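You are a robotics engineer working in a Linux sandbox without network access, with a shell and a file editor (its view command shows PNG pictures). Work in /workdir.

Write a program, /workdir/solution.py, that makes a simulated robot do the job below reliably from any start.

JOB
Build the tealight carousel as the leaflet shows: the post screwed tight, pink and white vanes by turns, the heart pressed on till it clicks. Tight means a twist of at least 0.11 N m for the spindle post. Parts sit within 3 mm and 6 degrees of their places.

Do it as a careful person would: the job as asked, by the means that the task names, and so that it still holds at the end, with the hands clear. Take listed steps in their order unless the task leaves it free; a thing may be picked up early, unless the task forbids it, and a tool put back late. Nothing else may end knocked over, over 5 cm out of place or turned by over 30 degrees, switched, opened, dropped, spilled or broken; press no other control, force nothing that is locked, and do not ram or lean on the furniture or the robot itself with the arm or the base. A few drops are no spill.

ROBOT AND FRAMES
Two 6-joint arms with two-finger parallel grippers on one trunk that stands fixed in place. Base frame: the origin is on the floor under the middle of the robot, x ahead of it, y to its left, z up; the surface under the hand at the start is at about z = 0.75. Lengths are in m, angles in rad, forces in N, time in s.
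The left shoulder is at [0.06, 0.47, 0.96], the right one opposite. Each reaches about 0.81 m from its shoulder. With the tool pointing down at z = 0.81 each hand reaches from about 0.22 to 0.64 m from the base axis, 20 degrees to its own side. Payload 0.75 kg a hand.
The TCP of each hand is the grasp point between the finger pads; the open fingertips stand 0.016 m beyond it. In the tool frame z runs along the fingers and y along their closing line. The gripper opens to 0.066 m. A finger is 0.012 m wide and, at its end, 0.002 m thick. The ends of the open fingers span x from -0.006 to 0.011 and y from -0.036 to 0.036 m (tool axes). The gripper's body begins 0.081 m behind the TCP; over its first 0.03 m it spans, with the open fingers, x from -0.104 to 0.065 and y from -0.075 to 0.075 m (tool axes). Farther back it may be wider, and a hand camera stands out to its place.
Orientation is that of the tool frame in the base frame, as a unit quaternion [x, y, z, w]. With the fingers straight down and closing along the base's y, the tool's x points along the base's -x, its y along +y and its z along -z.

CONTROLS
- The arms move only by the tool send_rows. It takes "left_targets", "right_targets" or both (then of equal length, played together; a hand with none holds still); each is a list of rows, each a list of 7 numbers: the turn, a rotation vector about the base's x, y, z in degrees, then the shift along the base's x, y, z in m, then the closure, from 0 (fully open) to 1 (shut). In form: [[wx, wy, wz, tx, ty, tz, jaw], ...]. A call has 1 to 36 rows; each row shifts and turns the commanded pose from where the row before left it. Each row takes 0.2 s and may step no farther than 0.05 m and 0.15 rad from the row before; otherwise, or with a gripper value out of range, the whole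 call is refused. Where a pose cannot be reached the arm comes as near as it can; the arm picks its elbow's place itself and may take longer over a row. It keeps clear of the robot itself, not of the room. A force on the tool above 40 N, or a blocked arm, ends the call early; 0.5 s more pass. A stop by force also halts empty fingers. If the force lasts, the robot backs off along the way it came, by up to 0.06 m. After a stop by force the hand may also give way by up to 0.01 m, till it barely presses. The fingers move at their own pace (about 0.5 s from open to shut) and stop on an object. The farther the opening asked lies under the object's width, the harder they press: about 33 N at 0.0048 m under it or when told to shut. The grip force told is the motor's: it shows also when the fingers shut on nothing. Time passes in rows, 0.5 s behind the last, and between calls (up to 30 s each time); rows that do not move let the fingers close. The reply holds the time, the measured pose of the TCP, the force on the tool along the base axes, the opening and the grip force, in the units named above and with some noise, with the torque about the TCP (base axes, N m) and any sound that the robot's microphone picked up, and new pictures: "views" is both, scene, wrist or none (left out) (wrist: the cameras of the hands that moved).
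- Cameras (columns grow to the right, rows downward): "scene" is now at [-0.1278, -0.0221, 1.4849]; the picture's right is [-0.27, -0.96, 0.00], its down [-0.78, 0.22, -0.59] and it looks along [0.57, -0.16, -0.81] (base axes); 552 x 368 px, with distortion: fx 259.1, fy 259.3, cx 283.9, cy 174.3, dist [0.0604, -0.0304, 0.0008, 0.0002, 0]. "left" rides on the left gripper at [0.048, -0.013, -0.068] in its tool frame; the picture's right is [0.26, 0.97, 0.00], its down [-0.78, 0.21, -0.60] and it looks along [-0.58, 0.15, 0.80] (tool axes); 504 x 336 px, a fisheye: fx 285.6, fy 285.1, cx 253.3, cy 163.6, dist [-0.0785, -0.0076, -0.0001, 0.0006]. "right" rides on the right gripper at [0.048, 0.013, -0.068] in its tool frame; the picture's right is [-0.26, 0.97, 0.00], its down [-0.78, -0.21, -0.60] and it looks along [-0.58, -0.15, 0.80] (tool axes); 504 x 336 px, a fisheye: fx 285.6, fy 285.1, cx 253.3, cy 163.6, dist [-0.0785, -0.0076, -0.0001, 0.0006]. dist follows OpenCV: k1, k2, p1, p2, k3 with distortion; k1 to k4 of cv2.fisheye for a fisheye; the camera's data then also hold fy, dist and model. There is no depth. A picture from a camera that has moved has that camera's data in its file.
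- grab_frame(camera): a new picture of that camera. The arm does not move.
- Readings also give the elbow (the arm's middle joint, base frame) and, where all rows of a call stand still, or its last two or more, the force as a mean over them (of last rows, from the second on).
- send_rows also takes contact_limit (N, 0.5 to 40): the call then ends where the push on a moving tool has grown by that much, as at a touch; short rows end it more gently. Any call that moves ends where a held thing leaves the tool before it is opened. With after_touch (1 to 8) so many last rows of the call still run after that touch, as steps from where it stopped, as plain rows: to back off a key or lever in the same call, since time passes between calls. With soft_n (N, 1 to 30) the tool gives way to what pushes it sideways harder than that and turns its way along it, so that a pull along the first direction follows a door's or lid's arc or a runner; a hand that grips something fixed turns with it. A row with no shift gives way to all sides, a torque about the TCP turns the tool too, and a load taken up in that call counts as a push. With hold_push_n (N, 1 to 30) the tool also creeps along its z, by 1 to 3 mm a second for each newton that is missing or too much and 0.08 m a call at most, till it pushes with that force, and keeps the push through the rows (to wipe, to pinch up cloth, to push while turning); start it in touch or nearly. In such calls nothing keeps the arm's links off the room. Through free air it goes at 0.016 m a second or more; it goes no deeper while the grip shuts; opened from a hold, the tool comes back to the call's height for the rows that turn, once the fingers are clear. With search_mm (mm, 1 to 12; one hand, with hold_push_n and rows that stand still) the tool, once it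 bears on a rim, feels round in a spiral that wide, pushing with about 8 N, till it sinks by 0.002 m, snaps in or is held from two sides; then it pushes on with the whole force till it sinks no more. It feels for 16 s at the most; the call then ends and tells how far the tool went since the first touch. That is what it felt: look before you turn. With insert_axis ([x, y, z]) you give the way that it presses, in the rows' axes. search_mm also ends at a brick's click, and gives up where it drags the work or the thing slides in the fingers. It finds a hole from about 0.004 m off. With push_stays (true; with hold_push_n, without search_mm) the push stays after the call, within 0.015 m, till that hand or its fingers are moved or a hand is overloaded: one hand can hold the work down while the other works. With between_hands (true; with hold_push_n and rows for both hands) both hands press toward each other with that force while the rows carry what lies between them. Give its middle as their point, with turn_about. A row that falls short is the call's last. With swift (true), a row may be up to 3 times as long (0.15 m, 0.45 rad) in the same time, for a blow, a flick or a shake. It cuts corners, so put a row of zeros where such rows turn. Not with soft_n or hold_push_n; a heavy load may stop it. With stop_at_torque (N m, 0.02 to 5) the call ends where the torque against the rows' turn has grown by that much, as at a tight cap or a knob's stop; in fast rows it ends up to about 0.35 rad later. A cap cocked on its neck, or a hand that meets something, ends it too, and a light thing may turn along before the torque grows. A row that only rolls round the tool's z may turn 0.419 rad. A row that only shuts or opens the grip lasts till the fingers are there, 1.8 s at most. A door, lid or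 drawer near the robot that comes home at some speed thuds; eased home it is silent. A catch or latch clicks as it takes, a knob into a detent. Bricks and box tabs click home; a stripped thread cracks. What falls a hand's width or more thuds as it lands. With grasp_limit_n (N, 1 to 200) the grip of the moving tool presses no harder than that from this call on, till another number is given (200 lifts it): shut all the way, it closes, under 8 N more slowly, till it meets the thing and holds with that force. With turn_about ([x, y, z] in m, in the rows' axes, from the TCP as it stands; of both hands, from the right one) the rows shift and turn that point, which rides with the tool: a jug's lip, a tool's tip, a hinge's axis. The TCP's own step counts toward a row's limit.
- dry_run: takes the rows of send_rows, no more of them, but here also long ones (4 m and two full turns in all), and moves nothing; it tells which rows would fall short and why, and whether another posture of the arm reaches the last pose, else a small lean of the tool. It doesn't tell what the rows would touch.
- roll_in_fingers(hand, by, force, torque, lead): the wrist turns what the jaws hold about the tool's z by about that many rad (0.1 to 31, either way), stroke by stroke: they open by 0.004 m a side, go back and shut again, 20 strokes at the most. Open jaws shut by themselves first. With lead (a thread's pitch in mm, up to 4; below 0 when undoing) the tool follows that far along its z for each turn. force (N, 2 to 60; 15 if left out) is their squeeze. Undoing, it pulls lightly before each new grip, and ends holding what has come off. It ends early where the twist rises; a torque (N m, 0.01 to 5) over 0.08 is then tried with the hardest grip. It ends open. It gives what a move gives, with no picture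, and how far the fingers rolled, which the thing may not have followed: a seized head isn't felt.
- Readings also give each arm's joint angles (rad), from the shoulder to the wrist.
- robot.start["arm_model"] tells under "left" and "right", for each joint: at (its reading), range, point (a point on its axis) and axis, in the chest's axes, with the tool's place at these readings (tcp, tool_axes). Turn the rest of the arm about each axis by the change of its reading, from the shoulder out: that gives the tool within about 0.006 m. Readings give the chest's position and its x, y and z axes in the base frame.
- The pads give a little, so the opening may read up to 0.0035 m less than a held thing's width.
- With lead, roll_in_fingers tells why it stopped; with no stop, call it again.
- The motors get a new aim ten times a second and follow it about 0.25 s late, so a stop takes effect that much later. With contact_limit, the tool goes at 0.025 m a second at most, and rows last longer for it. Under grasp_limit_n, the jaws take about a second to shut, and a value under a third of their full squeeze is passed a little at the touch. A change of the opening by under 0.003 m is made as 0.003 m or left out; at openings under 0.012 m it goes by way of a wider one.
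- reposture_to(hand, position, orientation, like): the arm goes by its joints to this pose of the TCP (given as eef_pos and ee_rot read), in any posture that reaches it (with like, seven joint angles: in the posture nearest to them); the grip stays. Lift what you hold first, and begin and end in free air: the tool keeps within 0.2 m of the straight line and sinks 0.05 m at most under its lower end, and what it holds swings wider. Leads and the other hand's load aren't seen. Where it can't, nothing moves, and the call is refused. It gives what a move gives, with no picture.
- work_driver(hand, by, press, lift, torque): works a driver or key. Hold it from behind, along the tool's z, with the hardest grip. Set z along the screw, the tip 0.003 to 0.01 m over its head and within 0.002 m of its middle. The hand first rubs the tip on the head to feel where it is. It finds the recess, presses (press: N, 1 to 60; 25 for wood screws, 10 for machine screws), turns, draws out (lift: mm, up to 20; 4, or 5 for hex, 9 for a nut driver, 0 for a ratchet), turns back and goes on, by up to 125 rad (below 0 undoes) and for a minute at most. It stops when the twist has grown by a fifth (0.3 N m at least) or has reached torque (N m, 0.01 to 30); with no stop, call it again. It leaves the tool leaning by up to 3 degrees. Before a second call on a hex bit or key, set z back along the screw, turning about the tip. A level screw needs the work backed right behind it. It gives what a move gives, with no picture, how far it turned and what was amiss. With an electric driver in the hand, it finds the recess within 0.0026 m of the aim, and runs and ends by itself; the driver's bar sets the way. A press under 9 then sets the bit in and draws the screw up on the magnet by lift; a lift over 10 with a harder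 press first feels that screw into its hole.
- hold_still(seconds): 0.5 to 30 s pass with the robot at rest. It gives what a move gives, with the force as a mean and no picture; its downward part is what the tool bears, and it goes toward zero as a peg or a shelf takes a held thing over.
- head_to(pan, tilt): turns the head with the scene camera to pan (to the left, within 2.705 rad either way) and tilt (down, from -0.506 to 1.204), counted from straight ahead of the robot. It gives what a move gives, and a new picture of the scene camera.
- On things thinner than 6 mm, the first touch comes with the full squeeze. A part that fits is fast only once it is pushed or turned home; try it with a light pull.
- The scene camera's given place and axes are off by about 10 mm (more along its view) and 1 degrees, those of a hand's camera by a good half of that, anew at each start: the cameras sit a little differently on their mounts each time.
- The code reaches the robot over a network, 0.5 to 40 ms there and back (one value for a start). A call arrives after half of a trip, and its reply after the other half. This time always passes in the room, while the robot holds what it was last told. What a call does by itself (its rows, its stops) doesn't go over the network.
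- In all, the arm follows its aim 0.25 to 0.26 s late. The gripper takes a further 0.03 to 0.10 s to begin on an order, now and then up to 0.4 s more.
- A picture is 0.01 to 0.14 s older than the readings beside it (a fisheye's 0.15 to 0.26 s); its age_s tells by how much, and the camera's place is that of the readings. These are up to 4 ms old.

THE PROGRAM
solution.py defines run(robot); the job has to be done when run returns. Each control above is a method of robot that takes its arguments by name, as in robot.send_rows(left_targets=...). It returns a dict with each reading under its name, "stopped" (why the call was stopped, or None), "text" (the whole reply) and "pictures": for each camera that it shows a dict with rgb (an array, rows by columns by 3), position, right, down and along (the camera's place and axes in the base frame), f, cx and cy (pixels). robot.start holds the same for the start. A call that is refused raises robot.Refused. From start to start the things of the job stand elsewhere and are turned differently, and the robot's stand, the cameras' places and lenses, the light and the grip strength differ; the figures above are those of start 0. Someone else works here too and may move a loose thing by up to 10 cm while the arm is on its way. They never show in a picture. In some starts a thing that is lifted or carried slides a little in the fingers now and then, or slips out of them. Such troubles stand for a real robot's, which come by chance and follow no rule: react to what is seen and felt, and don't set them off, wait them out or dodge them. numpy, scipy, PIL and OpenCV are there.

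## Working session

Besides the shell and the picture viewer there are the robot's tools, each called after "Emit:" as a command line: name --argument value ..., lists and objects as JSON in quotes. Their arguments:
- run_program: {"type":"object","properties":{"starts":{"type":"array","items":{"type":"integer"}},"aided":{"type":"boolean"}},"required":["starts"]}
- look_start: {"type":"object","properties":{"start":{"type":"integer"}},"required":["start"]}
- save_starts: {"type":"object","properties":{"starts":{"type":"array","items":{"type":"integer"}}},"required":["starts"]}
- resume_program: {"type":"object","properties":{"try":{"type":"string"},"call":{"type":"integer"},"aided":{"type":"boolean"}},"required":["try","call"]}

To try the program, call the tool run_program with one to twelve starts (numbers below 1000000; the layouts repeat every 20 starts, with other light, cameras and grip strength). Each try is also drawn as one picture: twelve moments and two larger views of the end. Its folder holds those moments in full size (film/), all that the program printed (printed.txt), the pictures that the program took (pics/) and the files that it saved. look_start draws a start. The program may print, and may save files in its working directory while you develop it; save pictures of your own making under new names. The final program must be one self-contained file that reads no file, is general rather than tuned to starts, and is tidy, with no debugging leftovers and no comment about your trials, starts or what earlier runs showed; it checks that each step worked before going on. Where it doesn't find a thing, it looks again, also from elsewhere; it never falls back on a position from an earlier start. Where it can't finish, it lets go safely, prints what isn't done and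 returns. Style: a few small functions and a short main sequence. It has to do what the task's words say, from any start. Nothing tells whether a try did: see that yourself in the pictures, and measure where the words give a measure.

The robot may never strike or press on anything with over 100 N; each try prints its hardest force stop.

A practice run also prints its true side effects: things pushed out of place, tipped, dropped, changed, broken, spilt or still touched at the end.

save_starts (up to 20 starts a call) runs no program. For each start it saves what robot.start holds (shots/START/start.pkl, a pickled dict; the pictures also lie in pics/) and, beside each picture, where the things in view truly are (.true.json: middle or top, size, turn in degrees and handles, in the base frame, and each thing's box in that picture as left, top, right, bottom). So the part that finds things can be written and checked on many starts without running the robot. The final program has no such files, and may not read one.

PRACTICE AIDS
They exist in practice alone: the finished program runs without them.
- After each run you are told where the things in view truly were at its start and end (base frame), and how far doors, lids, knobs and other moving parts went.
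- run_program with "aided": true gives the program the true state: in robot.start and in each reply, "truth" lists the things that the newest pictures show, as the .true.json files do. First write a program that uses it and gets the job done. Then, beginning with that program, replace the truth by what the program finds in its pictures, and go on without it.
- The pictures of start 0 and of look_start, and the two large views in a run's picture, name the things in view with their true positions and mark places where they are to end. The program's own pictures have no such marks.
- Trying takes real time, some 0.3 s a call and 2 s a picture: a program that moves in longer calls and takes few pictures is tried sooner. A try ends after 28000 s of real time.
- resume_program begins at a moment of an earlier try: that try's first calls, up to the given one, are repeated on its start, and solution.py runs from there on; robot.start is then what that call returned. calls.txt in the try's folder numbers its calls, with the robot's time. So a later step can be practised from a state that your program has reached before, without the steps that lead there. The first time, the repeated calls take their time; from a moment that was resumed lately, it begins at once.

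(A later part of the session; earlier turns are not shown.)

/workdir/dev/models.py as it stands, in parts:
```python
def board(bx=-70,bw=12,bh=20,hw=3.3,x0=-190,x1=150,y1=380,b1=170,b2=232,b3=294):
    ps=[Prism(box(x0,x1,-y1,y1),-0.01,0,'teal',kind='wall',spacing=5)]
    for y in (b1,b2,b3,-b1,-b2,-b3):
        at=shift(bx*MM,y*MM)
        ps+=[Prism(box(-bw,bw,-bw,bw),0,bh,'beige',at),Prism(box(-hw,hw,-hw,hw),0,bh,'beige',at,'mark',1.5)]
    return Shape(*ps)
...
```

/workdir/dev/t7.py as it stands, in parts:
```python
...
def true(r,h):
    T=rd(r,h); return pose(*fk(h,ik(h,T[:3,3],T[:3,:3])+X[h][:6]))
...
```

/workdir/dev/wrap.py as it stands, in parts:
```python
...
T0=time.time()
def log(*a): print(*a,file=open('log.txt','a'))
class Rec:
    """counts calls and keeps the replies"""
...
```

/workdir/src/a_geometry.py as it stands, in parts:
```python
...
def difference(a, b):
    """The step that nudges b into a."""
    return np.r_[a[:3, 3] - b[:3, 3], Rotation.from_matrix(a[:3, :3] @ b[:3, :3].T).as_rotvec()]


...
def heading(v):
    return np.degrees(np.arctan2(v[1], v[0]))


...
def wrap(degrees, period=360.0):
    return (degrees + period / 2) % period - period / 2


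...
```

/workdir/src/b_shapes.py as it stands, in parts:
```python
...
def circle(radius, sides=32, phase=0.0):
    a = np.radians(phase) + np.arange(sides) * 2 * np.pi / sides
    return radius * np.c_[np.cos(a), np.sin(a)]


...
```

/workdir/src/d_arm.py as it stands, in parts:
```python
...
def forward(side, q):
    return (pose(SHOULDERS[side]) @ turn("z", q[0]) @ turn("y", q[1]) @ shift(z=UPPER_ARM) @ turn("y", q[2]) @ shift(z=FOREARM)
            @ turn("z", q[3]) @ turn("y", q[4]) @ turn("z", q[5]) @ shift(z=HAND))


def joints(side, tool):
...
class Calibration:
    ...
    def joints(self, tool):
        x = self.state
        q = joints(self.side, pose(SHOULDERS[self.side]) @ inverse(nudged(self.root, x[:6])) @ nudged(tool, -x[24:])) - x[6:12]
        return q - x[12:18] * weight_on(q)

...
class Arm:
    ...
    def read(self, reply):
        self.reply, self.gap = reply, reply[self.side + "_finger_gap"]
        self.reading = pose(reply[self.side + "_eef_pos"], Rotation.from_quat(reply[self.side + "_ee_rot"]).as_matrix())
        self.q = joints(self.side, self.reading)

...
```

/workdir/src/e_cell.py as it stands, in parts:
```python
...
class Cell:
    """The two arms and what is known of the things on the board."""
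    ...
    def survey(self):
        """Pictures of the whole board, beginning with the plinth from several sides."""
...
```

```bash
cd /workdir && cat src/e_cell.py dev/lib.py dev/wrap.py solution.py dev/replay.py dev/t13.py
```

```text
# ---------------------------------------------------------------- the work cell (frame: the board's top under the plinth's middle)

class Trouble(Exception):
    """A step did not come off as planned."""


def strain(q):
    """How awkward a posture is; infinite where the arm cannot work in it."""
    if q[1] > 78 or q[2] < 27 or q[2] > 150 or abs(q[3]) > 125 or not 13 < q[4] < 120 or abs(q[5]) > 162:
        return np.inf
    return 3 * ramp(-q[2], -50, -27) ** 2 + 3 * ramp(-q[4], -30, -13) ** 2 + (q[3] / 90) ** 2 + (q[5] / 160) ** 4


def viewpoint(target, rotation, distance):
    """The tool pose from which the hand's camera sees the target just beyond the fingertips."""
    return pose(target) @ rotation @ shift(*-(np.array([0.048, 0, -0.068]) + distance * unit(np.array([-0.42, 0, 0.9]))))


def find_board(view, guess, span, yaws):
    """The pose near guess that puts the teal board and the gap of its plinth where the picture has them."""
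    grid = np.mgrid[-210:171:12, -400:401:12].reshape(2, -1).T
    rim = np.abs(np.linalg.norm(grid, axis=1) - 84) < 30
    teal = (np.abs(grid - [-20, 0]) < [170, 380]).all(1) & (np.linalg.norm(grid, axis=1) > 84)
    spots = np.c_[grid, 12.0 * (np.linalg.norm(grid, axis=1) < 84)] * MM
    weights = np.where(teal, 1.0, -1.0) * np.where(rim, 3, 1)
    steps = np.linspace(-span, span, 13)
    trials = [shift(x, y) @ guess @ turn("z", yaw) for x in steps for y in steps for yaw in yaws]
    pixels = view.project(np.array([place(trial, spots) for trial in trials]))
    return trials[np.argmax(((sample(view.maps["teal"], pixels) - 0.5) * view.inside(pixels)) @ weights)]


class Cell:
    """The two arms and what is known of the things on the board."""

    def __init__(self, robot):
        self.robot, self.parts = robot, []
        picture = robot.head_to(pan=0.0, tilt=0.9)["pictures"]["scene"]
        view = View(picture, camera_of(picture))
        board = find_board(view, shift(0.5, 0, 0.759), 0.18, range(-20, 21, 10))
        for span, yaws in ((0.04, range(-6, 7, 3)), (0.012, (-1.5, 0, 1.5))):
            board = find_board(view, board, span, yaws)
        self.board = board
        self.arms = {side: Arm(robot, side, board) for side in SHOULDERS}

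    def other(self, arm):
        return self.arms["left" if arm.side == "right" else "right"]

    def room_for(self, shape, at, enough, ignoring=()):
        things = [(ROOM, np.eye(4)), (KIT, np.eye(4))] + [(p.shape, p.pose) for p in self.parts if p not in ignoring and not p.held]
        for thing in things:
            enough = clearance(shape, at, *thing, enough)
        return enough

    def passable(self, arm, path, margin):
        """Whether the hand and its load keep clear of everything along these joint angles."""
        other = self.other(arm)
        for start, end in zip(path, path[1:]):
            for q in np.linspace(start, end, int(np.abs(end - start).max() / 3) + 2)[1:]:
                tool = arm.calibration.tool(q)
                loads = [(arm.shape, tool)] + [(p.shape, tool @ p.in_hand) for p in self.parts if p.held is arm]
                if any(self.room_for(*load, margin) < margin or clearance(*load, other.shape, other.tool, 0.03) < 0.03 for load in loads):
                    return False
        return True

    def travel(self, arm, goal):
        """Takes the hand to a pose in free air: straight through the joint angles or by way of higher places."""
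        start, end = arm.q, arm.calibration.joints(goal)

        def above(tool, height):
            inward = unit((arm.shoulder - tool[:3, 3]) * [1, 1, 0])
            options = [arm.calibration.joints(pose(height * UP + k * inward) @ tool) for k in (0, 0.02, 0.05, 0.1)]
            return next((q for q in options if q[2] > 25), options[-1])

        heights = sorted(itertools.product((0, 0.04, 0.09, 0.16), repeat=2), key=sum)
        for margin, (first, last) in itertools.product((0.015, 0.006), heights):
            path = [start] + [above(tool, h) for tool, h in ((arm.tool, first), (goal, last)) if h] + [end]
            if self.passable(arm, path, margin):
                if not arm.swing(path[1:]):
                    raise Trouble("the %s arm was stopped on its way" % arm.side)
                return
        raise Trouble("the %s arm finds no free way" % arm.side)

    def park(self, arm):
        sign = np.sign(arm.shoulder[1])
        self.travel(arm, pose(arm.shoulder * [1, 1, 0] + [0.3, -0.1 * sign, 0.25]) @ aim(-20 * sign, 0))

    def look(self, *arms):
        """Takes a picture with each of these hands and tunes their calibration by it."""
        reply = self.robot.send_rows(views="wrist", **{arm.side + "_targets": [[0.0] * 6 + [arm.jaw]] for arm in arms})
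        for arm in self.arms.values():
            arm.read(reply)
        return [self.register(arm, reply["pictures"][arm.side]) for arm in arms]

    def register(self, arm, picture):
        view, known = View(picture, np.eye(4)), arm.calibration
        if known.pictures < 6 and arm.gap > 0.06:
            known.learn(view, arm.shape, known.lens, (5, 3, 2) if known.pictures else (30, 20, 12, 8, 5, 3, 2))

        def camera(state):
            return known.tool(arm.q, state) @ known.lens(state)

        view.pose = camera(known.state)
        view.screens = [(a.shape, a.tool) for a in self.arms.values()] + [(p.shape, p.pose) for p in self.parts]
        guess = np.eye(4) if known.pictures else find_board(view, np.eye(4), 0.054, (-5, 0, 5))
        view.found = known.learn(view, KIT, camera, (16, 12, 8, 5, 3, 2) if known.pictures < 4 else (5, 3, 2), guess)
        view.screens = [(a.shape, a.tool) for a in self.arms.values()]
        known.pictures += view.found.support > 0.3
        return view

    def survey(self):
        """Pictures of the whole board, beginning with the plinth from several sides."""
        views = []
        for arm in self.arms.values():
            self.park(self.other(arm))
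            sign, towards = np.sign(arm.shoulder[1]), heading(-arm.shoulder)
            stations = [(0, 0, towards, 18, 0, 0.27), (0, 0, towards, 25, 60, 0.25), (0, 0, towards + 25 * sign, 20, -60, 0.25),
                        (-130, 100, towards / 2, -8, 0, 0.28), (-110, 290, 0, -10, 0, 0.28), (-20, 340, -50 * sign, -15, 0, 0.28),
                        (60, 300, 0, 0, 0, 0.28), (30, 170, towards, 0, 0, 0.28), (100, 90, towards, 18, 0, 0.3)]
            for x, y, azimuth, tilt, roll, distance in stations:
                options = [viewpoint([x * MM, sign * y * MM, 0], aim(azimuth, tilt + more, roll), distance) for more in (0, 6, 12, 20)]
                self.travel(arm, next(tool for tool in options if strain(arm.calibration.joints(tool)) < 3))
                views += self.look(arm)
        return views
import glob,pickle,time,json,os
for _f in sorted(glob.glob('/workdir/src/*.py')): exec(compile(open(_f).read(),_f,'exec'))
exec(open('/workdir/dev/plot.py').read())
np.set_printoptions(precision=3, suppress=True, linewidth=200)
def draw(view, items, scale=3, crop=None, screens=(), centre=None, flip=True, gamma=1.0):
    im = cv2.resize((255*(view.rgb/255)**gamma).astype(np.uint8)[..., ::-1], None, fx=scale, fy=scale, interpolation=cv2.INTER_CUBIC)
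    allp=[]
    for k,(shape, at) in enumerate(items):
        seen = shape.outline((inverse(at) @ view.pose)[:3, 3]); P=place(at, shape.points[seen]); allp.append(view.project(P))
        px = view.project(P[view.shows(P,screens)]) if len(P) else []
        for p in (np.array(px) + 0.5) * scale - 0.5:
            cv2.circle(im, tuple(int(x) for x in (p * 16).round()), 14, [(0,255,0),(0,0,255),(255,0,0),(0,255,255)][k%4 if len(items)<5 else 0], -1, cv2.LINE_AA, 4)
    if crop:
        c=(allp[0].min(0)+allp[0].max(0))/2*scale if centre is None else view.project(np.array(centre))*scale
        im=cv2.getRectSubPix(im,crop,(float(c[0]),float(c[1])))
    return np.ascontiguousarray(im[::-1,::-1]) if flip and view.fisheye else im
def cam(p): return pose(p['position'],Rotation.from_matrix(np.c_[p['right'],p['down'],p['along']]).as_matrix())
def rd(r,h): return pose(r[h+'_eef_pos'],Rotation.from_quat(r[h+'_ee_rot']).as_matrix())
exec(open('/workdir/dev/lib.py').read())
T0=time.time()
def log(*a): print(*a,file=open('log.txt','a'))
class Rec:
    """counts calls and keeps the replies"""
    def __init__(s,robot): s.r=robot; s.start=robot.start; s.Refused=robot.Refused; s.n=0; s.last=robot.start; s.truth={}
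    def __getattr__(s,k):
        if k.startswith('__'): raise AttributeError(k)
        f=getattr(s.r,k)
        def g(*a,**kw):
            s.n+=1; r=f(*a,**kw)
            if 'time' in r: s.last=r
            if r.get('stopped'): log('  call',s.n,'STOPPED',r['stopped'])
            return r
        return g
exec(open('/workdir/dev/wrap.py').read())
def run(robot):
    robot=Rec(robot); cell=Cell(robot); rng=np.random.default_rng(0); LOG=[]
    for arm in cell.arms.values():
      cell.park(cell.other(arm)); s=np.sign(arm.shoulder[1]); az=heading(-arm.shoulder)
      for p,a,t in [([-.03,s*.03,.165],az,35),([-.08,s*.25,.16],az/2,10)]:
        T=pose(p)@aim(a,t); cell.travel(arm,T)
        def note(tag):
            e=place(arm.tool,PAD)-place(T,PAD); e=turn('z',-az)[:3,:3]@e; w=np.degrees(difference(arm.tool,T)[3:]); LOG.append((tag,e,w,getattr(arm,'dbg',None),arm.q))
            log(tag,(e*1000).round(2),w.round(2),*([(arm.dbg[1]-arm.dbg[0]).round(2),(arm.q-arm.dbg[1]).round(2),arm.play.round(2)] if hasattr(arm,'dbg') else []))
        def go(tag): arm.slide(place(T,PAD)-place(arm.tool,PAD)); note(tag)
        note('swing')
        for k in range(4): go(f'big{k}')
        for m in range(3):
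            T=pose(rng.normal(0,1,3)*MM)@T
            for k in range(3): go(f'small{k}')
        for m in range(4): T=shift(z=-2*MM)@T; go('down')
        T=shift(z=30*MM)@T; go('long'); T=shift(z=-20*MM)@T; go('long')
        arm.read(robot.hold_still(seconds=5)); note('wait')
    pickle.dump(LOG,open('log.pkl','wb'))
exec(open('/workdir/dev/lib.py').read())
class FakeRobot: pass
def replay(path,verbose=False):
    OUT,MOV,C=pickle.load(open(path,'rb'))[:3]
    cell=Cell.__new__(Cell); cell.parts=[]; rb=FakeRobot(); cell.robot=rb
    cell.board=pose(SHOULDERS['left'])@inverse(C['left'][1]); cell.arms={}
    for h in SHOULDERS:
        o=next(o for o in OUT if o['side']==h); rb.start=dict(o['reply'],pictures={h:o['picture']}); cell.arms[h]=Arm(rb,h,cell.board)
    V=[]
    for o in OUT:
        for a in cell.arms.values():
            q=a.q; a.read(o['reply']); a.calibration.forget(np.linalg.norm(a.q-q))
        arm=cell.arms[o['side']]; v=cell.register(arm,o['picture']); x=arm.calibration.state; V.append(v); v.side=arm.side
        if verbose: print(arm.side[0],round(v.found.support,2),v.found.count,(difference(v.found.pose,np.eye(4))*1000).round(1),x[6:18].round(2),(x[24:]*1000).round(1))
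    return cell,V,OUT,MOV
if __name__=='__main__':
    import sys
    cell,V,OUT,MOV=replay(sys.argv[1],True)
    grid([draw(v,[(KIT,np.eye(4))],1) for v in V[:9]+V[12:15]],3,'v/a.png')
import pickle,sys,glob,numpy as np
np.set_printoptions(precision=2, suppress=True, linewidth=200)
L=sum([pickle.load(open(f,'rb')) for f in glob.glob(f'runs/{sys.argv[1]}_*/log.pkl')],[])
for t in dict.fromkeys(l[0] for l in L):
    E=np.array([l[1] for l in L if l[0]==t])*1000; W=np.array([l[2] for l in L if l[0]==t]); print(f'{t:8}',len(E),'rms',np.sqrt((E**2).mean(0)),'med',np.median(np.abs(E),0),'max',np.abs(E).max(0),'deg',np.sqrt((W**2).mean(0)))
```

```bash
cd /workdir && ls; ls runs; ls start0/pics shots/0 shots/0/pics; cat runs/012_start*/log.txt | head -60
```

```text
d4
dev
pics
runs
shots
solution.py
src
start0
v
002_start1
003_start0
004_start0
005_start0
006_start0
007_start0
008_start0
009_start0
010_start0
011_start1
011_start7
012_start1
012_start7
shots/0:
pics
start.pkl

shots/0/pics:
000_left.json
000_left.png
000_left.true.json
000_right.json
000_right.png
000_right.true.json
000_scene.json
000_scene.png
000_scene.true.json

start0/pics:
000_left.json
000_left.png
000_right.json
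000_right.png
000_scene.json
000_scene.png
swing [ 0.33  1.21 -1.72] [0.27 0.08 0.34]
big0 [ 0.77 -0.36 -0.41] [ 0.35 -0.03  0.42] [-0.12  0.   -0.44  0.08  0.72 -0.23] [-0.12 -0.01  0.21  0.39 -0.51 -0.32] [0.31 0.68 0.57 0.28 0.18 0.38]
big1 [ 0.79 -0.89  0.48] [0.37 0.04 0.03] [ 0.08  0.   -0.21 -0.23  0.55  0.39] [-0.04 -0.02  0.04 -0.21 -0.29  0.29] [0.31 0.68 0.57 0.26 0.18 0.36]
big2 [ 0.48 -0.85  0.57] [0.51 0.1  0.05] [ 0.08  0.    0.   -0.    0.25  0.01] [-0.11  0.   -0.08  0.13 -0.03 -0.11] [0.31 0.68 0.57 0.26 0.18 0.36]
big3 [ 0.11 -0.93  1.07] [ 0.48  0.23 -0.09] [ 0.1   0.    0.   -0.11  0.19  0.13] [-0.04 -0.07 -0.01 -0.22 -0.04  0.23] [0.31 0.68 0.57 0.24 0.18 0.36]
small0 [ 0.06 -0.41  0.83] [0.41 0.14 0.02] [0.08 0.   0.   0.   0.05 0.01] [-0.05 -0.06  0.06  0.08 -0.17 -0.14] [0.31 0.68 0.57 0.24 0.18 0.36]
small1 [-1.62  0.52 -0.76] [0.37 0.04 0.03] [ 0.06 -0.13  0.54 -0.12 -0.75  0.12] [ 0.03 -0.17  0.35  0.1   0.06 -0.02] [0.31 0.66 0.55 0.24 0.18 0.36]
small2 [-0.11  1.53  0.67] [ 0.21 -0.41  0.38] [-0.09  0.03  0.    0.17 -0.52 -0.36] [ 0.06 -0.03 -0.11  0.4   0.19 -0.3 ] [0.32 0.67 0.55 0.22 0.18 0.34]
small0 [0.47 2.01 1.04] [-0.04 -0.66  0.49] [-0.17  0.06  0.    0.01 -0.18 -0.15] [ 0.17 -0.08  0.03  0.06 -0.19 -0.01] [0.32 0.67 0.55 0.22 0.18 0.34]
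small1 [-0.34 -0.67 -0.48] [-0.06 -0.42  0.43] [-0.21  0.    0.19  0.12 -0.13 -0.23] [-0.02  0.01  0.03 -0.19  0.07  0.04] [0.32 0.67 0.55 0.22 0.18 0.34]
small2 [ 0.3  -1.36 -0.06] [-0.17 -0.69  0.04] [ 0.1   0.    0.   -0.21 -0.15  0.46] [-0.12 -0.03  0.08 -0.02 -0.18  0.08] [0.33 0.67 0.55 0.22 0.18 0.33]
small0 [-0.12 -0.89  0.35] [-0.27 -0.65  0.01] [ 0.32  0.07  0.   -0.28 -0.05  0.43] [-0.05 -0.07  0.09 -0.15 -0.07  0.1 ] [0.33 0.67 0.55 0.22 0.18 0.33]
small1 [-0.31 -0.06  0.54] [-0.08 -0.57  0.3 ] [ 0.    0.07 -0.08  0.31  0.07 -0.46] [-0.01 -0.03 -0.11  0.1   0.27 -0.06] [0.33 0.67 0.54 0.21 0.16 0.33]
small2 [ 0.06 -0.15  0.64] [-0.12 -0.67  0.31] [ 0.    0.    0.18  0.   -0.36  0.  ] [-0.03  0.02 -0.19  0.09  0.25 -0.08] [0.33 0.67 0.56 0.21 0.18 0.33]
down [ 0.42 -0.11  0.84] [-0.12 -0.67  0.31] [ 0.    0.25  0.    0.   -0.05  0.  ] [ 0.   -0.07  0.03 -0.   -0.17  0.  ] [0.33 0.67 0.56 0.21 0.18 0.33]
down [ 0.8  -0.43  1.74] [-0.08 -0.57  0.3 ] [0.   0.26 0.   0.   0.   0.  ] [-0.02 -0.07 -0.17 -0.04  0.07  0.  ] [0.33 0.67 0.56 0.21 0.18 0.33]
down [-1.42 -0.17 -1.18] [ 0.07 -0.47  0.36] [ 0.    0.    0.76  0.   -0.84  0.  ] [-0.   -0.05  0.24  0.14  0.07 -0.13] [0.33 0.67 0.54 0.21 0.18 0.33]
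down [-0.16 -0.2  -0.86] [-0.12 -0.67  0.31] [ 0.    0.17  0.    0.   -0.51  0.  ] [ 0.01  0.06  0.04 -0.07 -0.04  0.09] [0.33 0.67 0.54 0.21 0.18 0.33]
long [-1.5  -0.38 -6.22] [0.49 0.03 0.44] [ 0.   -1.66 -3.32  0.    5.23  0.  ] [-0.05  0.38  0.29  0.12  0.01 -0.21] [0.33 0.69 0.54 0.21 0.18 0.33]
long [ 3.12 -1.55  5.14] [-0.29 -0.38 -0.01] [ 0.13  1.1   0.83 -0.46 -2.13  0.59] [-0.05 -0.08 -0.57 -0.43  0.04  0.34] [0.33 0.69 0.54 0.19 0.18 0.31]
wait [ 2.77 -1.15  4.83] [-0.15 -0.31  0.01] [ 0.13  1.1   0.83 -0.46 -2.13  0.59] [-0.03 -0.07 -0.6  -0.34  0.19  0.3 ] [0.33 0.69 0.54 0.19 0.18 0.31]
swing [-3.15  0.84 -1.79] [0.21 0.41 0.08] [ 0.13  1.1   0.83 -0.46 -2.13  0.59] [ 17.1  -16.97  23.25   0.47  19.05  -3.26] [0.33 0.69 0.54 0.19 0.18 0.31]
big0 [ 0.5  -0.29 -0.69] [0.15 0.18 0.31] [-0.22  0.12 -0.5   0.    0.   -0.29] [-0.1   0.22 -0.21  0.15  0.16 -0.32] [0.32 0.67 0.52 0.19 0.18 0.31]
big1 [ 0.61 -0.14  0.51] [0.31 0.27 0.1 ] [ 0.05  0.   -0.16  0.    0.34  0.26] [-0.07  0.03 -0.14  0.08  0.07 -0.08] [0.33 0.67 0.52 0.19 0.18 0.32]
big2 [ 0.26 -0.04  0.51] [0.31 0.27 0.1 ] [0.04 0.   0.1  0.   0.   0.04] [-0.01 -0.05 -0.01 -0.   -0.03 -0.01] [0.33 0.67 0.52 0.19 0.18 0.32]
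big3 [0.6 0.1 0.1] [0.27 0.05 0.1 ] [ 0.    0.    0.1   0.   -0.09  0.  ] [-0.02 -0.04  0.07  0.07 -0.26 -0.05] [0.33 0.67 0.52 0.19 0.16 0.32]
small0 [-0.26  1.03 -0.02] [0.47 0.6  0.23] [-0.12  0.    0.    0.    0.41 -0.2 ] [ 0.14  0.1  -0.21 -0.02  0.29  0.09] [0.35 0.67 0.52 0.19 0.14 0.33]
small1 [0.38 0.61 0.97] [0.32 0.51 0.45] [-0.13  0.    0.    0.    0.01 -0.12] [ 0.09 -0.07 -0.09 -0.07  0.   -0.11] [0.35 0.67 0.52 0.19 0.14 0.33]
small2 [1.16 0.84 1.17] [0.18 0.31 0.33] [-0.06  0.    0.19  0.   -0.15  0.  ] [ 0.09 -0.02 -0.18 -0.08 -0.1   0.18] [0.35 0.67 0.54 0.19 0.13 0.33]
small0 [-0.57  0.22 -0.98] [0.33 0.51 0.34] [-0.19 -0.34  0.99  0.   -0.49 -0.25] [ 0.    0.05  0.13  0.11 -0.08  0.  ] [0.35 0.68 0.54 0.19 0.13 0.33]
small1 [-0.09 -0.03  0.22] [0.32 0.51 0.45] [-0.04  0.   -0.2   0.    0.18 -0.04] [-0.01 -0.02 -0.02  0.02  0.06 -0.13] [0.35 0.68 0.54 0.19 0.13 0.33]
small2 [-0.1  -0.17  0.32] [0.33 0.51 0.34] [ 0.    0.    0.05  0.   -0.1   0.  ] [-0.01 -0.02 -0.05 -0.01  0.12  0.1 ] [0.35 0.68 0.54 0.19 0.14 0.33]
small0 [-0.34 -0.31 -0.07] [0.32 0.51 0.45] [-0.08  0.    0.13  0.   -0.11 -0.17] [-0.04 -0.08  0.13  0.04 -0.07 -0.09] [0.35 0.68 0.54 0.19 0.14 0.33]
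small1 [ 0.19 -0.11  0.13] [0.33 0.39 0.09] [ 0.02  0.    0.    0.   -0.11  0.17] [-0.02  0.01 -0.05 -0.    0.03  0.19] [0.36 0.68 0.54 0.19 0.14 0.31]
small2 [-0.72  0.91  0.23] [ 0.14  0.53 -0.15] [0.02 0.   0.03 0.   0.   0.  ] [ 0.28 -0.07  0.05 -0.37  0.05  0.7 ] [0.36 0.68 0.54 0.19 0.14 0.31]
down [0.83 0.04 1.02] [-0.1  -0.    0.18] [-0.14  0.    0.47  0.03 -0.8  -0.53] [-0.05 -0.05 -0.07  0.07 -0.13 -0.05] [0.35 0.68 0.54 0.18 0.14 0.3 ]
down [-0.62 -0.43 -0.78] [-0.21  0.02  0.17] [ 0.    0.    0.61  0.   -0.7   0.  ] [ 0.05  0.    0.18 -0.14 -0.12  0.11] [0.35 0.68 0.54 0.18 0.14 0.3 ]
down [-0.04 -0.34 -0.08] [-0.21  0.02  0.17] [ 0.    0.17  0.    0.04 -0.25 -0.07] [-0.01  0.03 -0.03 -0.03  0.08  0.06] [0.35 0.68 0.54 0.19 0.14 0.3 ]
down [ 0.5  -0.23  1.02] [-0.08  0.11  0.18] [ 0.    0.29 -0.08  0.    0.    0.  ] [-0.05 -0.05 -0.12  0.11  0.1  -0.1 ] [0.35 0.68 0.53 0.19 0.14 0.3 ]
long [-0.86 -0.35 -5.85] [0.34 1.09 0.09] [ 0.03 -1.64 -3.38  0.    5.47  0.28] [ 0.02  0.45  0.33 -0.07 -0.17 -0.07] [0.35 0.68 0.53 0.19 0.16 0.31]
long [1.6  0.22 3.13] [0.09 0.43 0.19] [ 0.    0.82  1.69  0.   -2.97  0.  ] [-0.05 -0.08 -0.49  0.09  0.32 -0.2 ] [0.35 0.69 0.53 0.19 0.18 0.31]
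wait [1.84 0.13 3.63] [-0.04  0.34  0.18] [ 0.    0.82  1.69  0.   -2.97  0.  ] [-0.03 -0.17 -0.45 -0.01  0.23 -0.14] [0.35 0.69 0.53 0.19 0.18 0.31]
swing [-0.7   2.48  2.81] [ 0.03 -0.09  0.08]
big0 [ 1.22 -2.25  4.15] [ 0.34 -0.55 -0.29] [-0.24  0.    0.62  0.15 -0.88 -0.32] [-0.13  0.08 -0.8  -0.27  0.45  0.34] [0.31 0.68 0.57 0.3  0.16 0.42]
big1 [-0.01 -1.2  -1.17] [ 0.18 -0.46 -0.35] [ 0.19  0.    0.66  0.   -0.34  0.05] [-0.05 -0.06  0.4  -0.21 -0.49  0.23] [0.31 0.68 0.55 0.3  0.16 0.42]
big2 [ 1.79 -0.3   0.94] [ 0.26 -0.55 -0.46] [ 0.1   0.   -0.24  0.    0.28  0.03] [ 0.02  0.39 -0.85 -0.19  0.31  0.28] [0.31 0.68 0.53 0.3  0.14 0.42]
big3 [-0.91 -1.24 -3.11] [-0.21  0.01 -0.15] [-0.   -0.27  0.56  0.09  0.   -0.09] [-0.18  0.19  0.08  0.37  0.16 -0.57] [0.31 0.7  0.52 0.28 0.14 0.4 ]
small0 [0.09 1.34 0.85] [ 0.14 -0.36 -0.33] [ 0.18  0.09 -0.56 -0.16  0.    0.38] [ 0.17 -0.02 -0.1  -0.26  0.09  0.33] [0.3  0.7  0.51 0.26 0.14 0.38]
small1 [-1.01 -0.84 -2.05] [ 0.07 -0.27 -0.22] [-0.14  0.    0.16  0.12 -0.16 -0.25] [-0.11 -0.15  0.63  0.17 -0.37 -0.23] [0.28 0.7  0.49 0.24 0.12 0.36]
small2 [-0.64  1.35 -2.15] [ 0.13 -0.25 -0.42] [ 0.09  0.   -0.28 -0.07  0.01  0.17] [ 0.16  0.1   0.13 -0.21  0.03  0.41] [0.27 0.7  0.51 0.22 0.12 0.34]
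small0 [-0.08 -0.47  0.72] [ 0.34 -0.55 -0.29] [-0.29  0.11 -0.63  0.26  0.37 -0.51] [-0.05 -0.22  0.35  0.03 -0.35 -0.11] [0.26 0.72 0.51 0.22 0.12 0.33]
small1 [-0.08 -0.9   0.12] [ 0.34 -0.55 -0.29] [ 0.05  0.12 -0.12 -0.03  0.07  0.12] [-0.09 -0.1   0.2   0.06 -0.17 -0.18] [0.27 0.73 0.51 0.23 0.12 0.35]
small2 [-0.71 -1.06 -0.3 ] [ 0.04 -0.4  -0.37] [ 0.09  0.    0.01 -0.07  0.    0.15] [-0.06  0.1  -0.24 -0.12  0.45  0.01] [0.27 0.73 0.51 0.23 0.12 0.35]
small0 [ 0.6   0.5  -0.75] [ 0.21 -0.45 -0.45] [ 0.04  0.34 -0.48  0.    0.    0.01] [ 0.05  0.2  -0.23 -0.03  0.02  0.2 ] [0.27 0.73 0.51 0.23 0.12 0.35]
small1 [0.96 0.74 1.36] [ 0.28 -0.42 -0.31] [-0.07  0.   -0.22  0.1   0.44 -0.18] [ 0.04  0.02 -0.22  0.09 -0.05 -0.04] [0.28 0.73 0.51 0.22 0.12 0.34]
small2 [-0.7   0.74 -1.48] [-0.15 -0.13 -0.12] [-0.06 -0.01  0.17  0.01  0.13 -0.05] [ 0.05  0.04  0.13  0.04  0.06 -0.2 ] [0.28 0.74 0.49 0.22 0.12 0.34]
down [ 0.08  0.02 -0.15] [ 0.11 -0.37 -0.23] [-0.07  0.    0.22  0.02 -0.49  0.  ] [ 0.02 -0.05  0.16 -0.06 -0.19  0.08] [0.28 0.74 0.49 0.22 0.1  0.34]
down [-0.27 -0.05 -0.25] [ 0.11 -0.37 -0.23] [ 0.    0.    0.34  0.   -0.34  0.  ] [-0.01 -0.04  0.14  0.   -0.1  -0.01] [0.28 0.74 0.49 0.22 0.1  0.34]
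down [ 0.17 -0.34  1.55] [ 0.18 -0.46 -0.35] [ 0.    0.    0.35  0.   -0.44  0.  ] [-0.    0.05 -0.35 -0.1   0.28  0.15] [0.28 0.74 0.49 0.22 0.1  0.34]
down [-1.12 -0.18 -1.15] [ 0.11 -0.37 -0.23] [ 0.    0.    0.64  0.12 -0.59 -0.11] [-0.01 -0.13  0.46 -0.01 -0.27 -0.05] [0.28 0.74 0.47 0.22 0.1  0.34]
```

View /workdir/start0/pics/000_scene.png

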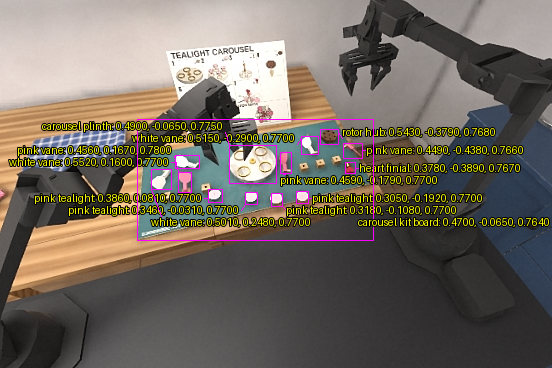

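```bash
cd /workdir && cat runs/009_start0/solution.py; python3 - <<'E'
import json,glob,numpy as np,pickle
for n in range(20):
    T={}
    for f in sorted(glob.glob(f'shots/{n}/pics/*scene.true.json')):
        d=json.load(open(f))
        if n==0: print(d if not isinstance(d,list) else d[:3])
E
```

```text
exec(open('/workdir/dev/wrap.py').read())
OUT=[];MOV=[]
_reg=Cell.register
def reg(self,arm,picture):
    v=_reg(self,arm,picture); x=arm.calibration.state
    log(arm.side,round(v.found.support,2),v.found.count,(difference(v.found.pose,np.eye(4))*1000).round(1),x[6:18].round(2),(x[24:]*1000).round(2))
    OUT.append(dict(side=arm.side,picture=picture,q=arm.q,pose=v.pose,tools={h:(a.gap,a.tool) for h,a in self.arms.items()},reply={k:w for k,w in arm.reply.items() if k!='pictures'}))
    return v
Cell.register=reg
_sw=Arm.swing
def sw(self,path):
    q0=self.q; r=_sw(self,path); c=joints(self.side,self.command)
    MOV.append(dict(side=self.side,q0=q0,path=path,q=self.q,c=c)); log('  swing',len(path),path[-1].round(0),(self.q-path[-1]).round(2),(difference(self.reading,forward(self.side,path[-1]))[:3]*1000).round(1)); return r
Arm.swing=sw
def run(robot):
    robot=Rec(robot)
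    try:
        cell=Cell(robot); log(cell.board[:3,3],heading(cell.board[:,0])); cell.survey()
    finally:
        pickle.dump((OUT,MOV,{h:(a.calibration.state,a.calibration.root) for h,a in cell.arms.items()}),open('survey.pkl','wb')); log('time',time.time()-T0,time.process_time())
{'time_s': 0.0, 'things': [{'name': 'pink tealight', 'centre': [0.386, 0.081, 0.77], 'size': [0.038, 0.038, 0.023], 'yaw': -117.0, 'tilt': 0, 'foot_top_z': [0.759, 0.782], 'box': [208, 189, 222, 202]}, {'name': 'pink tealight', 'centre': [0.346, -0.031, 0.77], 'size': [0.038, 0.038, 0.023], 'yaw': -105.0, 'tilt': 0, 'foot_top_z': [0.759, 0.782], 'box': [245, 192, 257, 204]}, {'name': 'pink tealight', 'centre': [0.318, -0.108, 0.77], 'size': [0.038, 0.038, 0.023], 'yaw': -34.0, 'tilt': 0, 'foot_top_z': [0.759, 0.782], 'box': [271, 193, 282, 206]}, {'name': 'pink tealight', 'centre': [0.305, -0.192, 0.77], 'size': [0.038, 0.038, 0.023], 'yaw': 0.0, 'tilt': 0, 'foot_top_z': [0.759, 0.782], 'box': [296, 191, 308, 203]}, {'name': 'rotor hub', 'centre': [0.543, -0.379, 0.768], 'size': [0.057, 0.066, 0.018], 'yaw': -10.0, 'tilt': 0, 'foot_top_z': [0.759, 0.777], 'box': [320, 129, 338, 144]}, {'name': 'pink vane', 'centre': [0.459, -0.179, 0.77], 'size': [0.08, 0.037, 0.031], 'yaw': -10.0, 'tilt': 75, 'foot_top_z': [0.744, 0.796], 'box': [280, 152, 291, 173]}, {'name': 'white vane', 'centre': [0.552, 0.16, 0.77], 'size': [0.08, 0.037, 0.031], 'yaw': 55.0, 'tilt': 75, 'foot_top_z': [0.744, 0.796], 'box': [175, 155, 199, 168]}, {'name': 'pink vane', 'centre': [0.456, 0.167, 0.78], 'size': [0.08, 0.037, 0.031], 'yaw': 0.0, 'tilt': 2, 'foot_top_z': [0.763, 0.797], 'box': [178, 172, 191, 192]}, {'name': 'white vane', 'centre': [0.515, -0.29, 0.77], 'size': [0.08, 0.037, 0.031], 'yaw': 7.0, 'tilt': 75,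 'foot_top_z': [0.744, 0.796], 'box': [301, 136, 318, 154]}, {'name': 'pink vane', 'centre': [0.449, -0.438, 0.766], 'size': [0.08, 0.037, 0.031], 'yaw': -162.0, 'tilt': 83, 'foot_top_z': [0.744, 0.788], 'box': [343, 143, 362, 158]}, {'name': 'white vane', 'centre': [0.501, 0.248, 0.77], 'size': [0.08, 0.037, 0.031], 'yaw': 149.0, 'tilt': 75, 'foot_top_z': [0.744, 0.796], 'box': [151, 169, 171, 189]}, {'name': 'spindle post', 'centre': [0.58, 0.085, 0.828], 'size': [0.025, 0.025, 0.138], 'yaw': -90.0, 'tilt': 0, 'foot_top_z': [0.759, 0.897]}, {'name': 'heart finial', 'centre': [0.378, -0.389, 0.767], 'size': [0.03, 0.016, 0.042], 'yaw': -99.0, 'tilt': 95, 'foot_top_z': [0.757, 0.776], 'box': [345, 162, 355, 173]}, {'name': 'carousel kit board', 'centre': [0.47, -0.065, 0.764], 'size': [0.76, 0.34, 0.029], 'yaw': -90.0, 'tilt': 0, 'foot_top_z': [0.75, 0.779], 'box': [137, 119, 373, 240]}, {'name': 'carousel plinth', 'centre': [0.49, -0.065, 0.775], 'size': [0.168, 0.168, 0.033], 'yaw': -90.0, 'tilt': 0, 'foot_top_z': [0.759, 0.792], 'box': [229, 145, 276, 183]}]}
```

```bash
cd /workdir && rm -f v/*.png && python3 - <<'E'
exec(open('dev/lib.py').read())
im=np.full((700,1100,3),255,np.uint8)
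def P(x,y): return (int(550-y*1000),int(350-x*1000))
cv2.rectangle(im,P(.15,.38),P(-.19,-.38),(150,150,0),1); cv2.circle(im,P(0,0),84,(0,0,0),1)
for b in BLOCKS: cv2.circle(im,P(*b[:2,3]),12,(0,150,200),1)
for n in range(20):
    T={}
    for f in sorted(glob.glob(f'shots/{n}/pics/*.true.json')):
        for t in json.load(open(f))['things']: T[(t['name'],tuple(t['centre']))]=t
    c=np.array([t['centre'] for t in T.values() if t['name']=='carousel plinth'][0])
    print(n,c[:2],len(T),end='; ')
    for t in T.values():
        p=np.array(t['centre'])-c; col={'pink tealight':(128,128,128),'rotor hub':(0,60,120),'pink vane':(180,100,255),'white vane':(0,0,0),'heart finial':(0,0,255),'spindle post':(0,200,200)}.get(t['name'])
        if col is None: continue
        if 'vane' in t['name']:
            d=.035*np.array([np.cos(np.radians(t['yaw'])),np.sin(np.radians(t['yaw']))]); cv2.arrowedLine(im,P(*(p[:2]-d)),P(*(p[:2]+d)),col,1,cv2.LINE_AA)
        else: cv2.circle(im,P(*p[:2]),5,col,-1)
cv2.imwrite('v/a.png',im)
E
```

```text
0 [ 0.49  -0.065] 15; 1 [0.54  0.035] 15; 2 [0.49  0.035] 15; 3 [ 0.54  -0.015] 15; 4 [0.49  0.085] 15; 5 [0.49  0.035] 15; 6 [0.49  0.035] 15; 7 [ 0.54  -0.015] 15; 8 [ 0.54  -0.065] 15; 9 [0.49  0.085] 15; 10 [0.49  0.035] 15; 11 [ 0.49  -0.015] 15; 12 [ 0.49  -0.065] 16; 13 [ 0.54  -0.015] 15; 14 [ 0.49  -0.015] 15; 15 [0.54  0.035] 15; 16 [0.49  0.085] 15; 17 [0.49  0.085] 15; 18 [ 0.49  -0.015] 15; 19 [0.49  0.035] 15; 
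```

View /workdir/v/a.png

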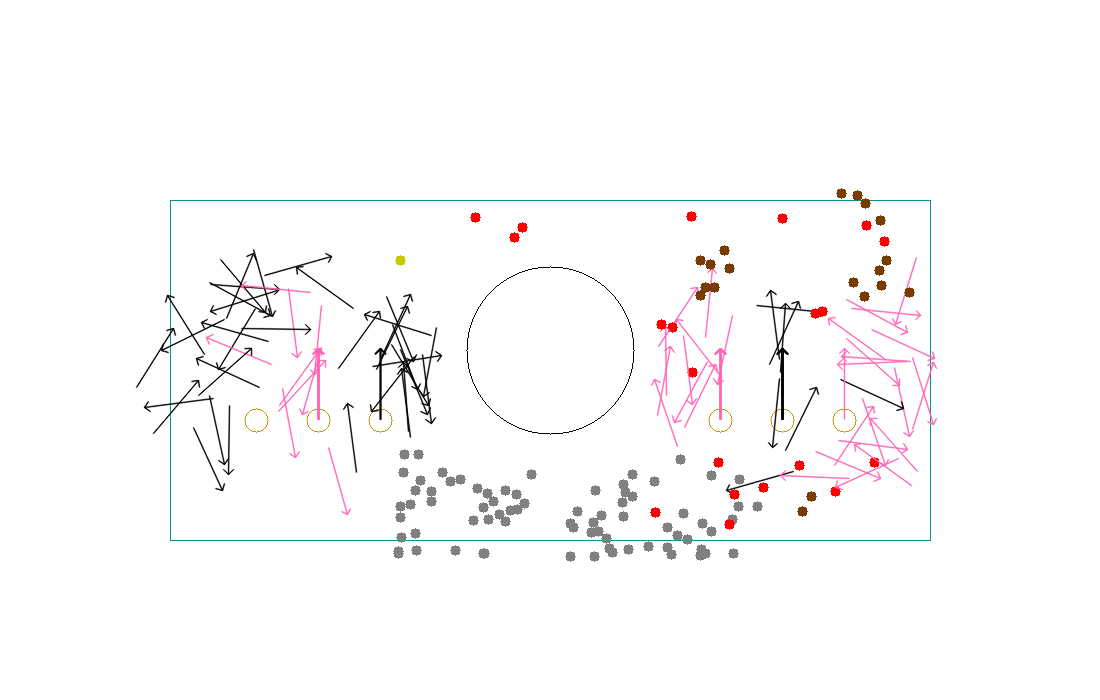

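```bash
cd /workdir && python3 - <<'E'
s=open('src/e_cell.py').read()
s=s.replace("""(-130, 100, towards / 2, -8, 0, 0.28), (-110, 290, 0, -10, 0, 0.28), (-20, 340, -50 * sign, -15, 0, 0.28),
                        (60, 300, 0, 0, 0, 0.28), (30, 170, towards, 0, 0, 0.28), (100, 90, towards, 18, 0, 0.3)]""",
"""(-140, 90, towards / 2, -8, 0, 0.27), (-130, 280, 0, -10, 0, 0.27), (-30, 340, -50 * sign, -15, 0, 0.27),
                        (40, 310, 0, -5, 0, 0.27), (-10, 180, towards, -5, 0, 0.27), (70, 110, towards, 12, 0, 0.28)]""")
open('src/e_cell.py','w').write(s)
E
cat > solution.py <<'E'
exec(open('/workdir/dev/wrap.py').read())
OUT=[];MOV=[]
_reg=Cell.register
def reg(self,arm,picture):
    v=_reg(self,arm,picture); x=arm.calibration.state
    log(arm.side,round(v.found.support,2),v.found.count,(difference(v.found.pose,np.eye(4))*1000).round(1),x[6:18].round(2),(x[24:]*1000).round(2))
    OUT.append(dict(side=arm.side,picture=picture,q=arm.q,pose=v.pose,tools={h:(a.gap,a.tool) for h,a in self.arms.items()},reply={k:w for k,w in arm.reply.items() if k!='pictures'}))
    return v
Cell.register=reg
_sw=Arm.swing
def sw(self,path):
    q0=self.q; r=_sw(self,path); c=joints(self.side,self.command)
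    MOV.append(dict(side=self.side,q0=q0,path=path,q=self.q,c=c)); log('  swing',len(path),path[-1].round(0),(self.q-path[-1]).round(2),(difference(self.reading,forward(self.side,path[-1]))[:3]*1000).round(1)); return r
Arm.swing=sw
def run(robot):
    robot=Rec(robot)
    try:
        cell=Cell(robot); log(cell.board[:3,3],heading(cell.board[:,0])); cell.survey()
    finally:
        pickle.dump((OUT,MOV,{h:(a.calibration.state,a.calibration.root) for h,a in cell.arms.items()}),open('survey.pkl','wb')); log('time',time.time()-T0,time.process_time())
E
```

```text
(no output)
```

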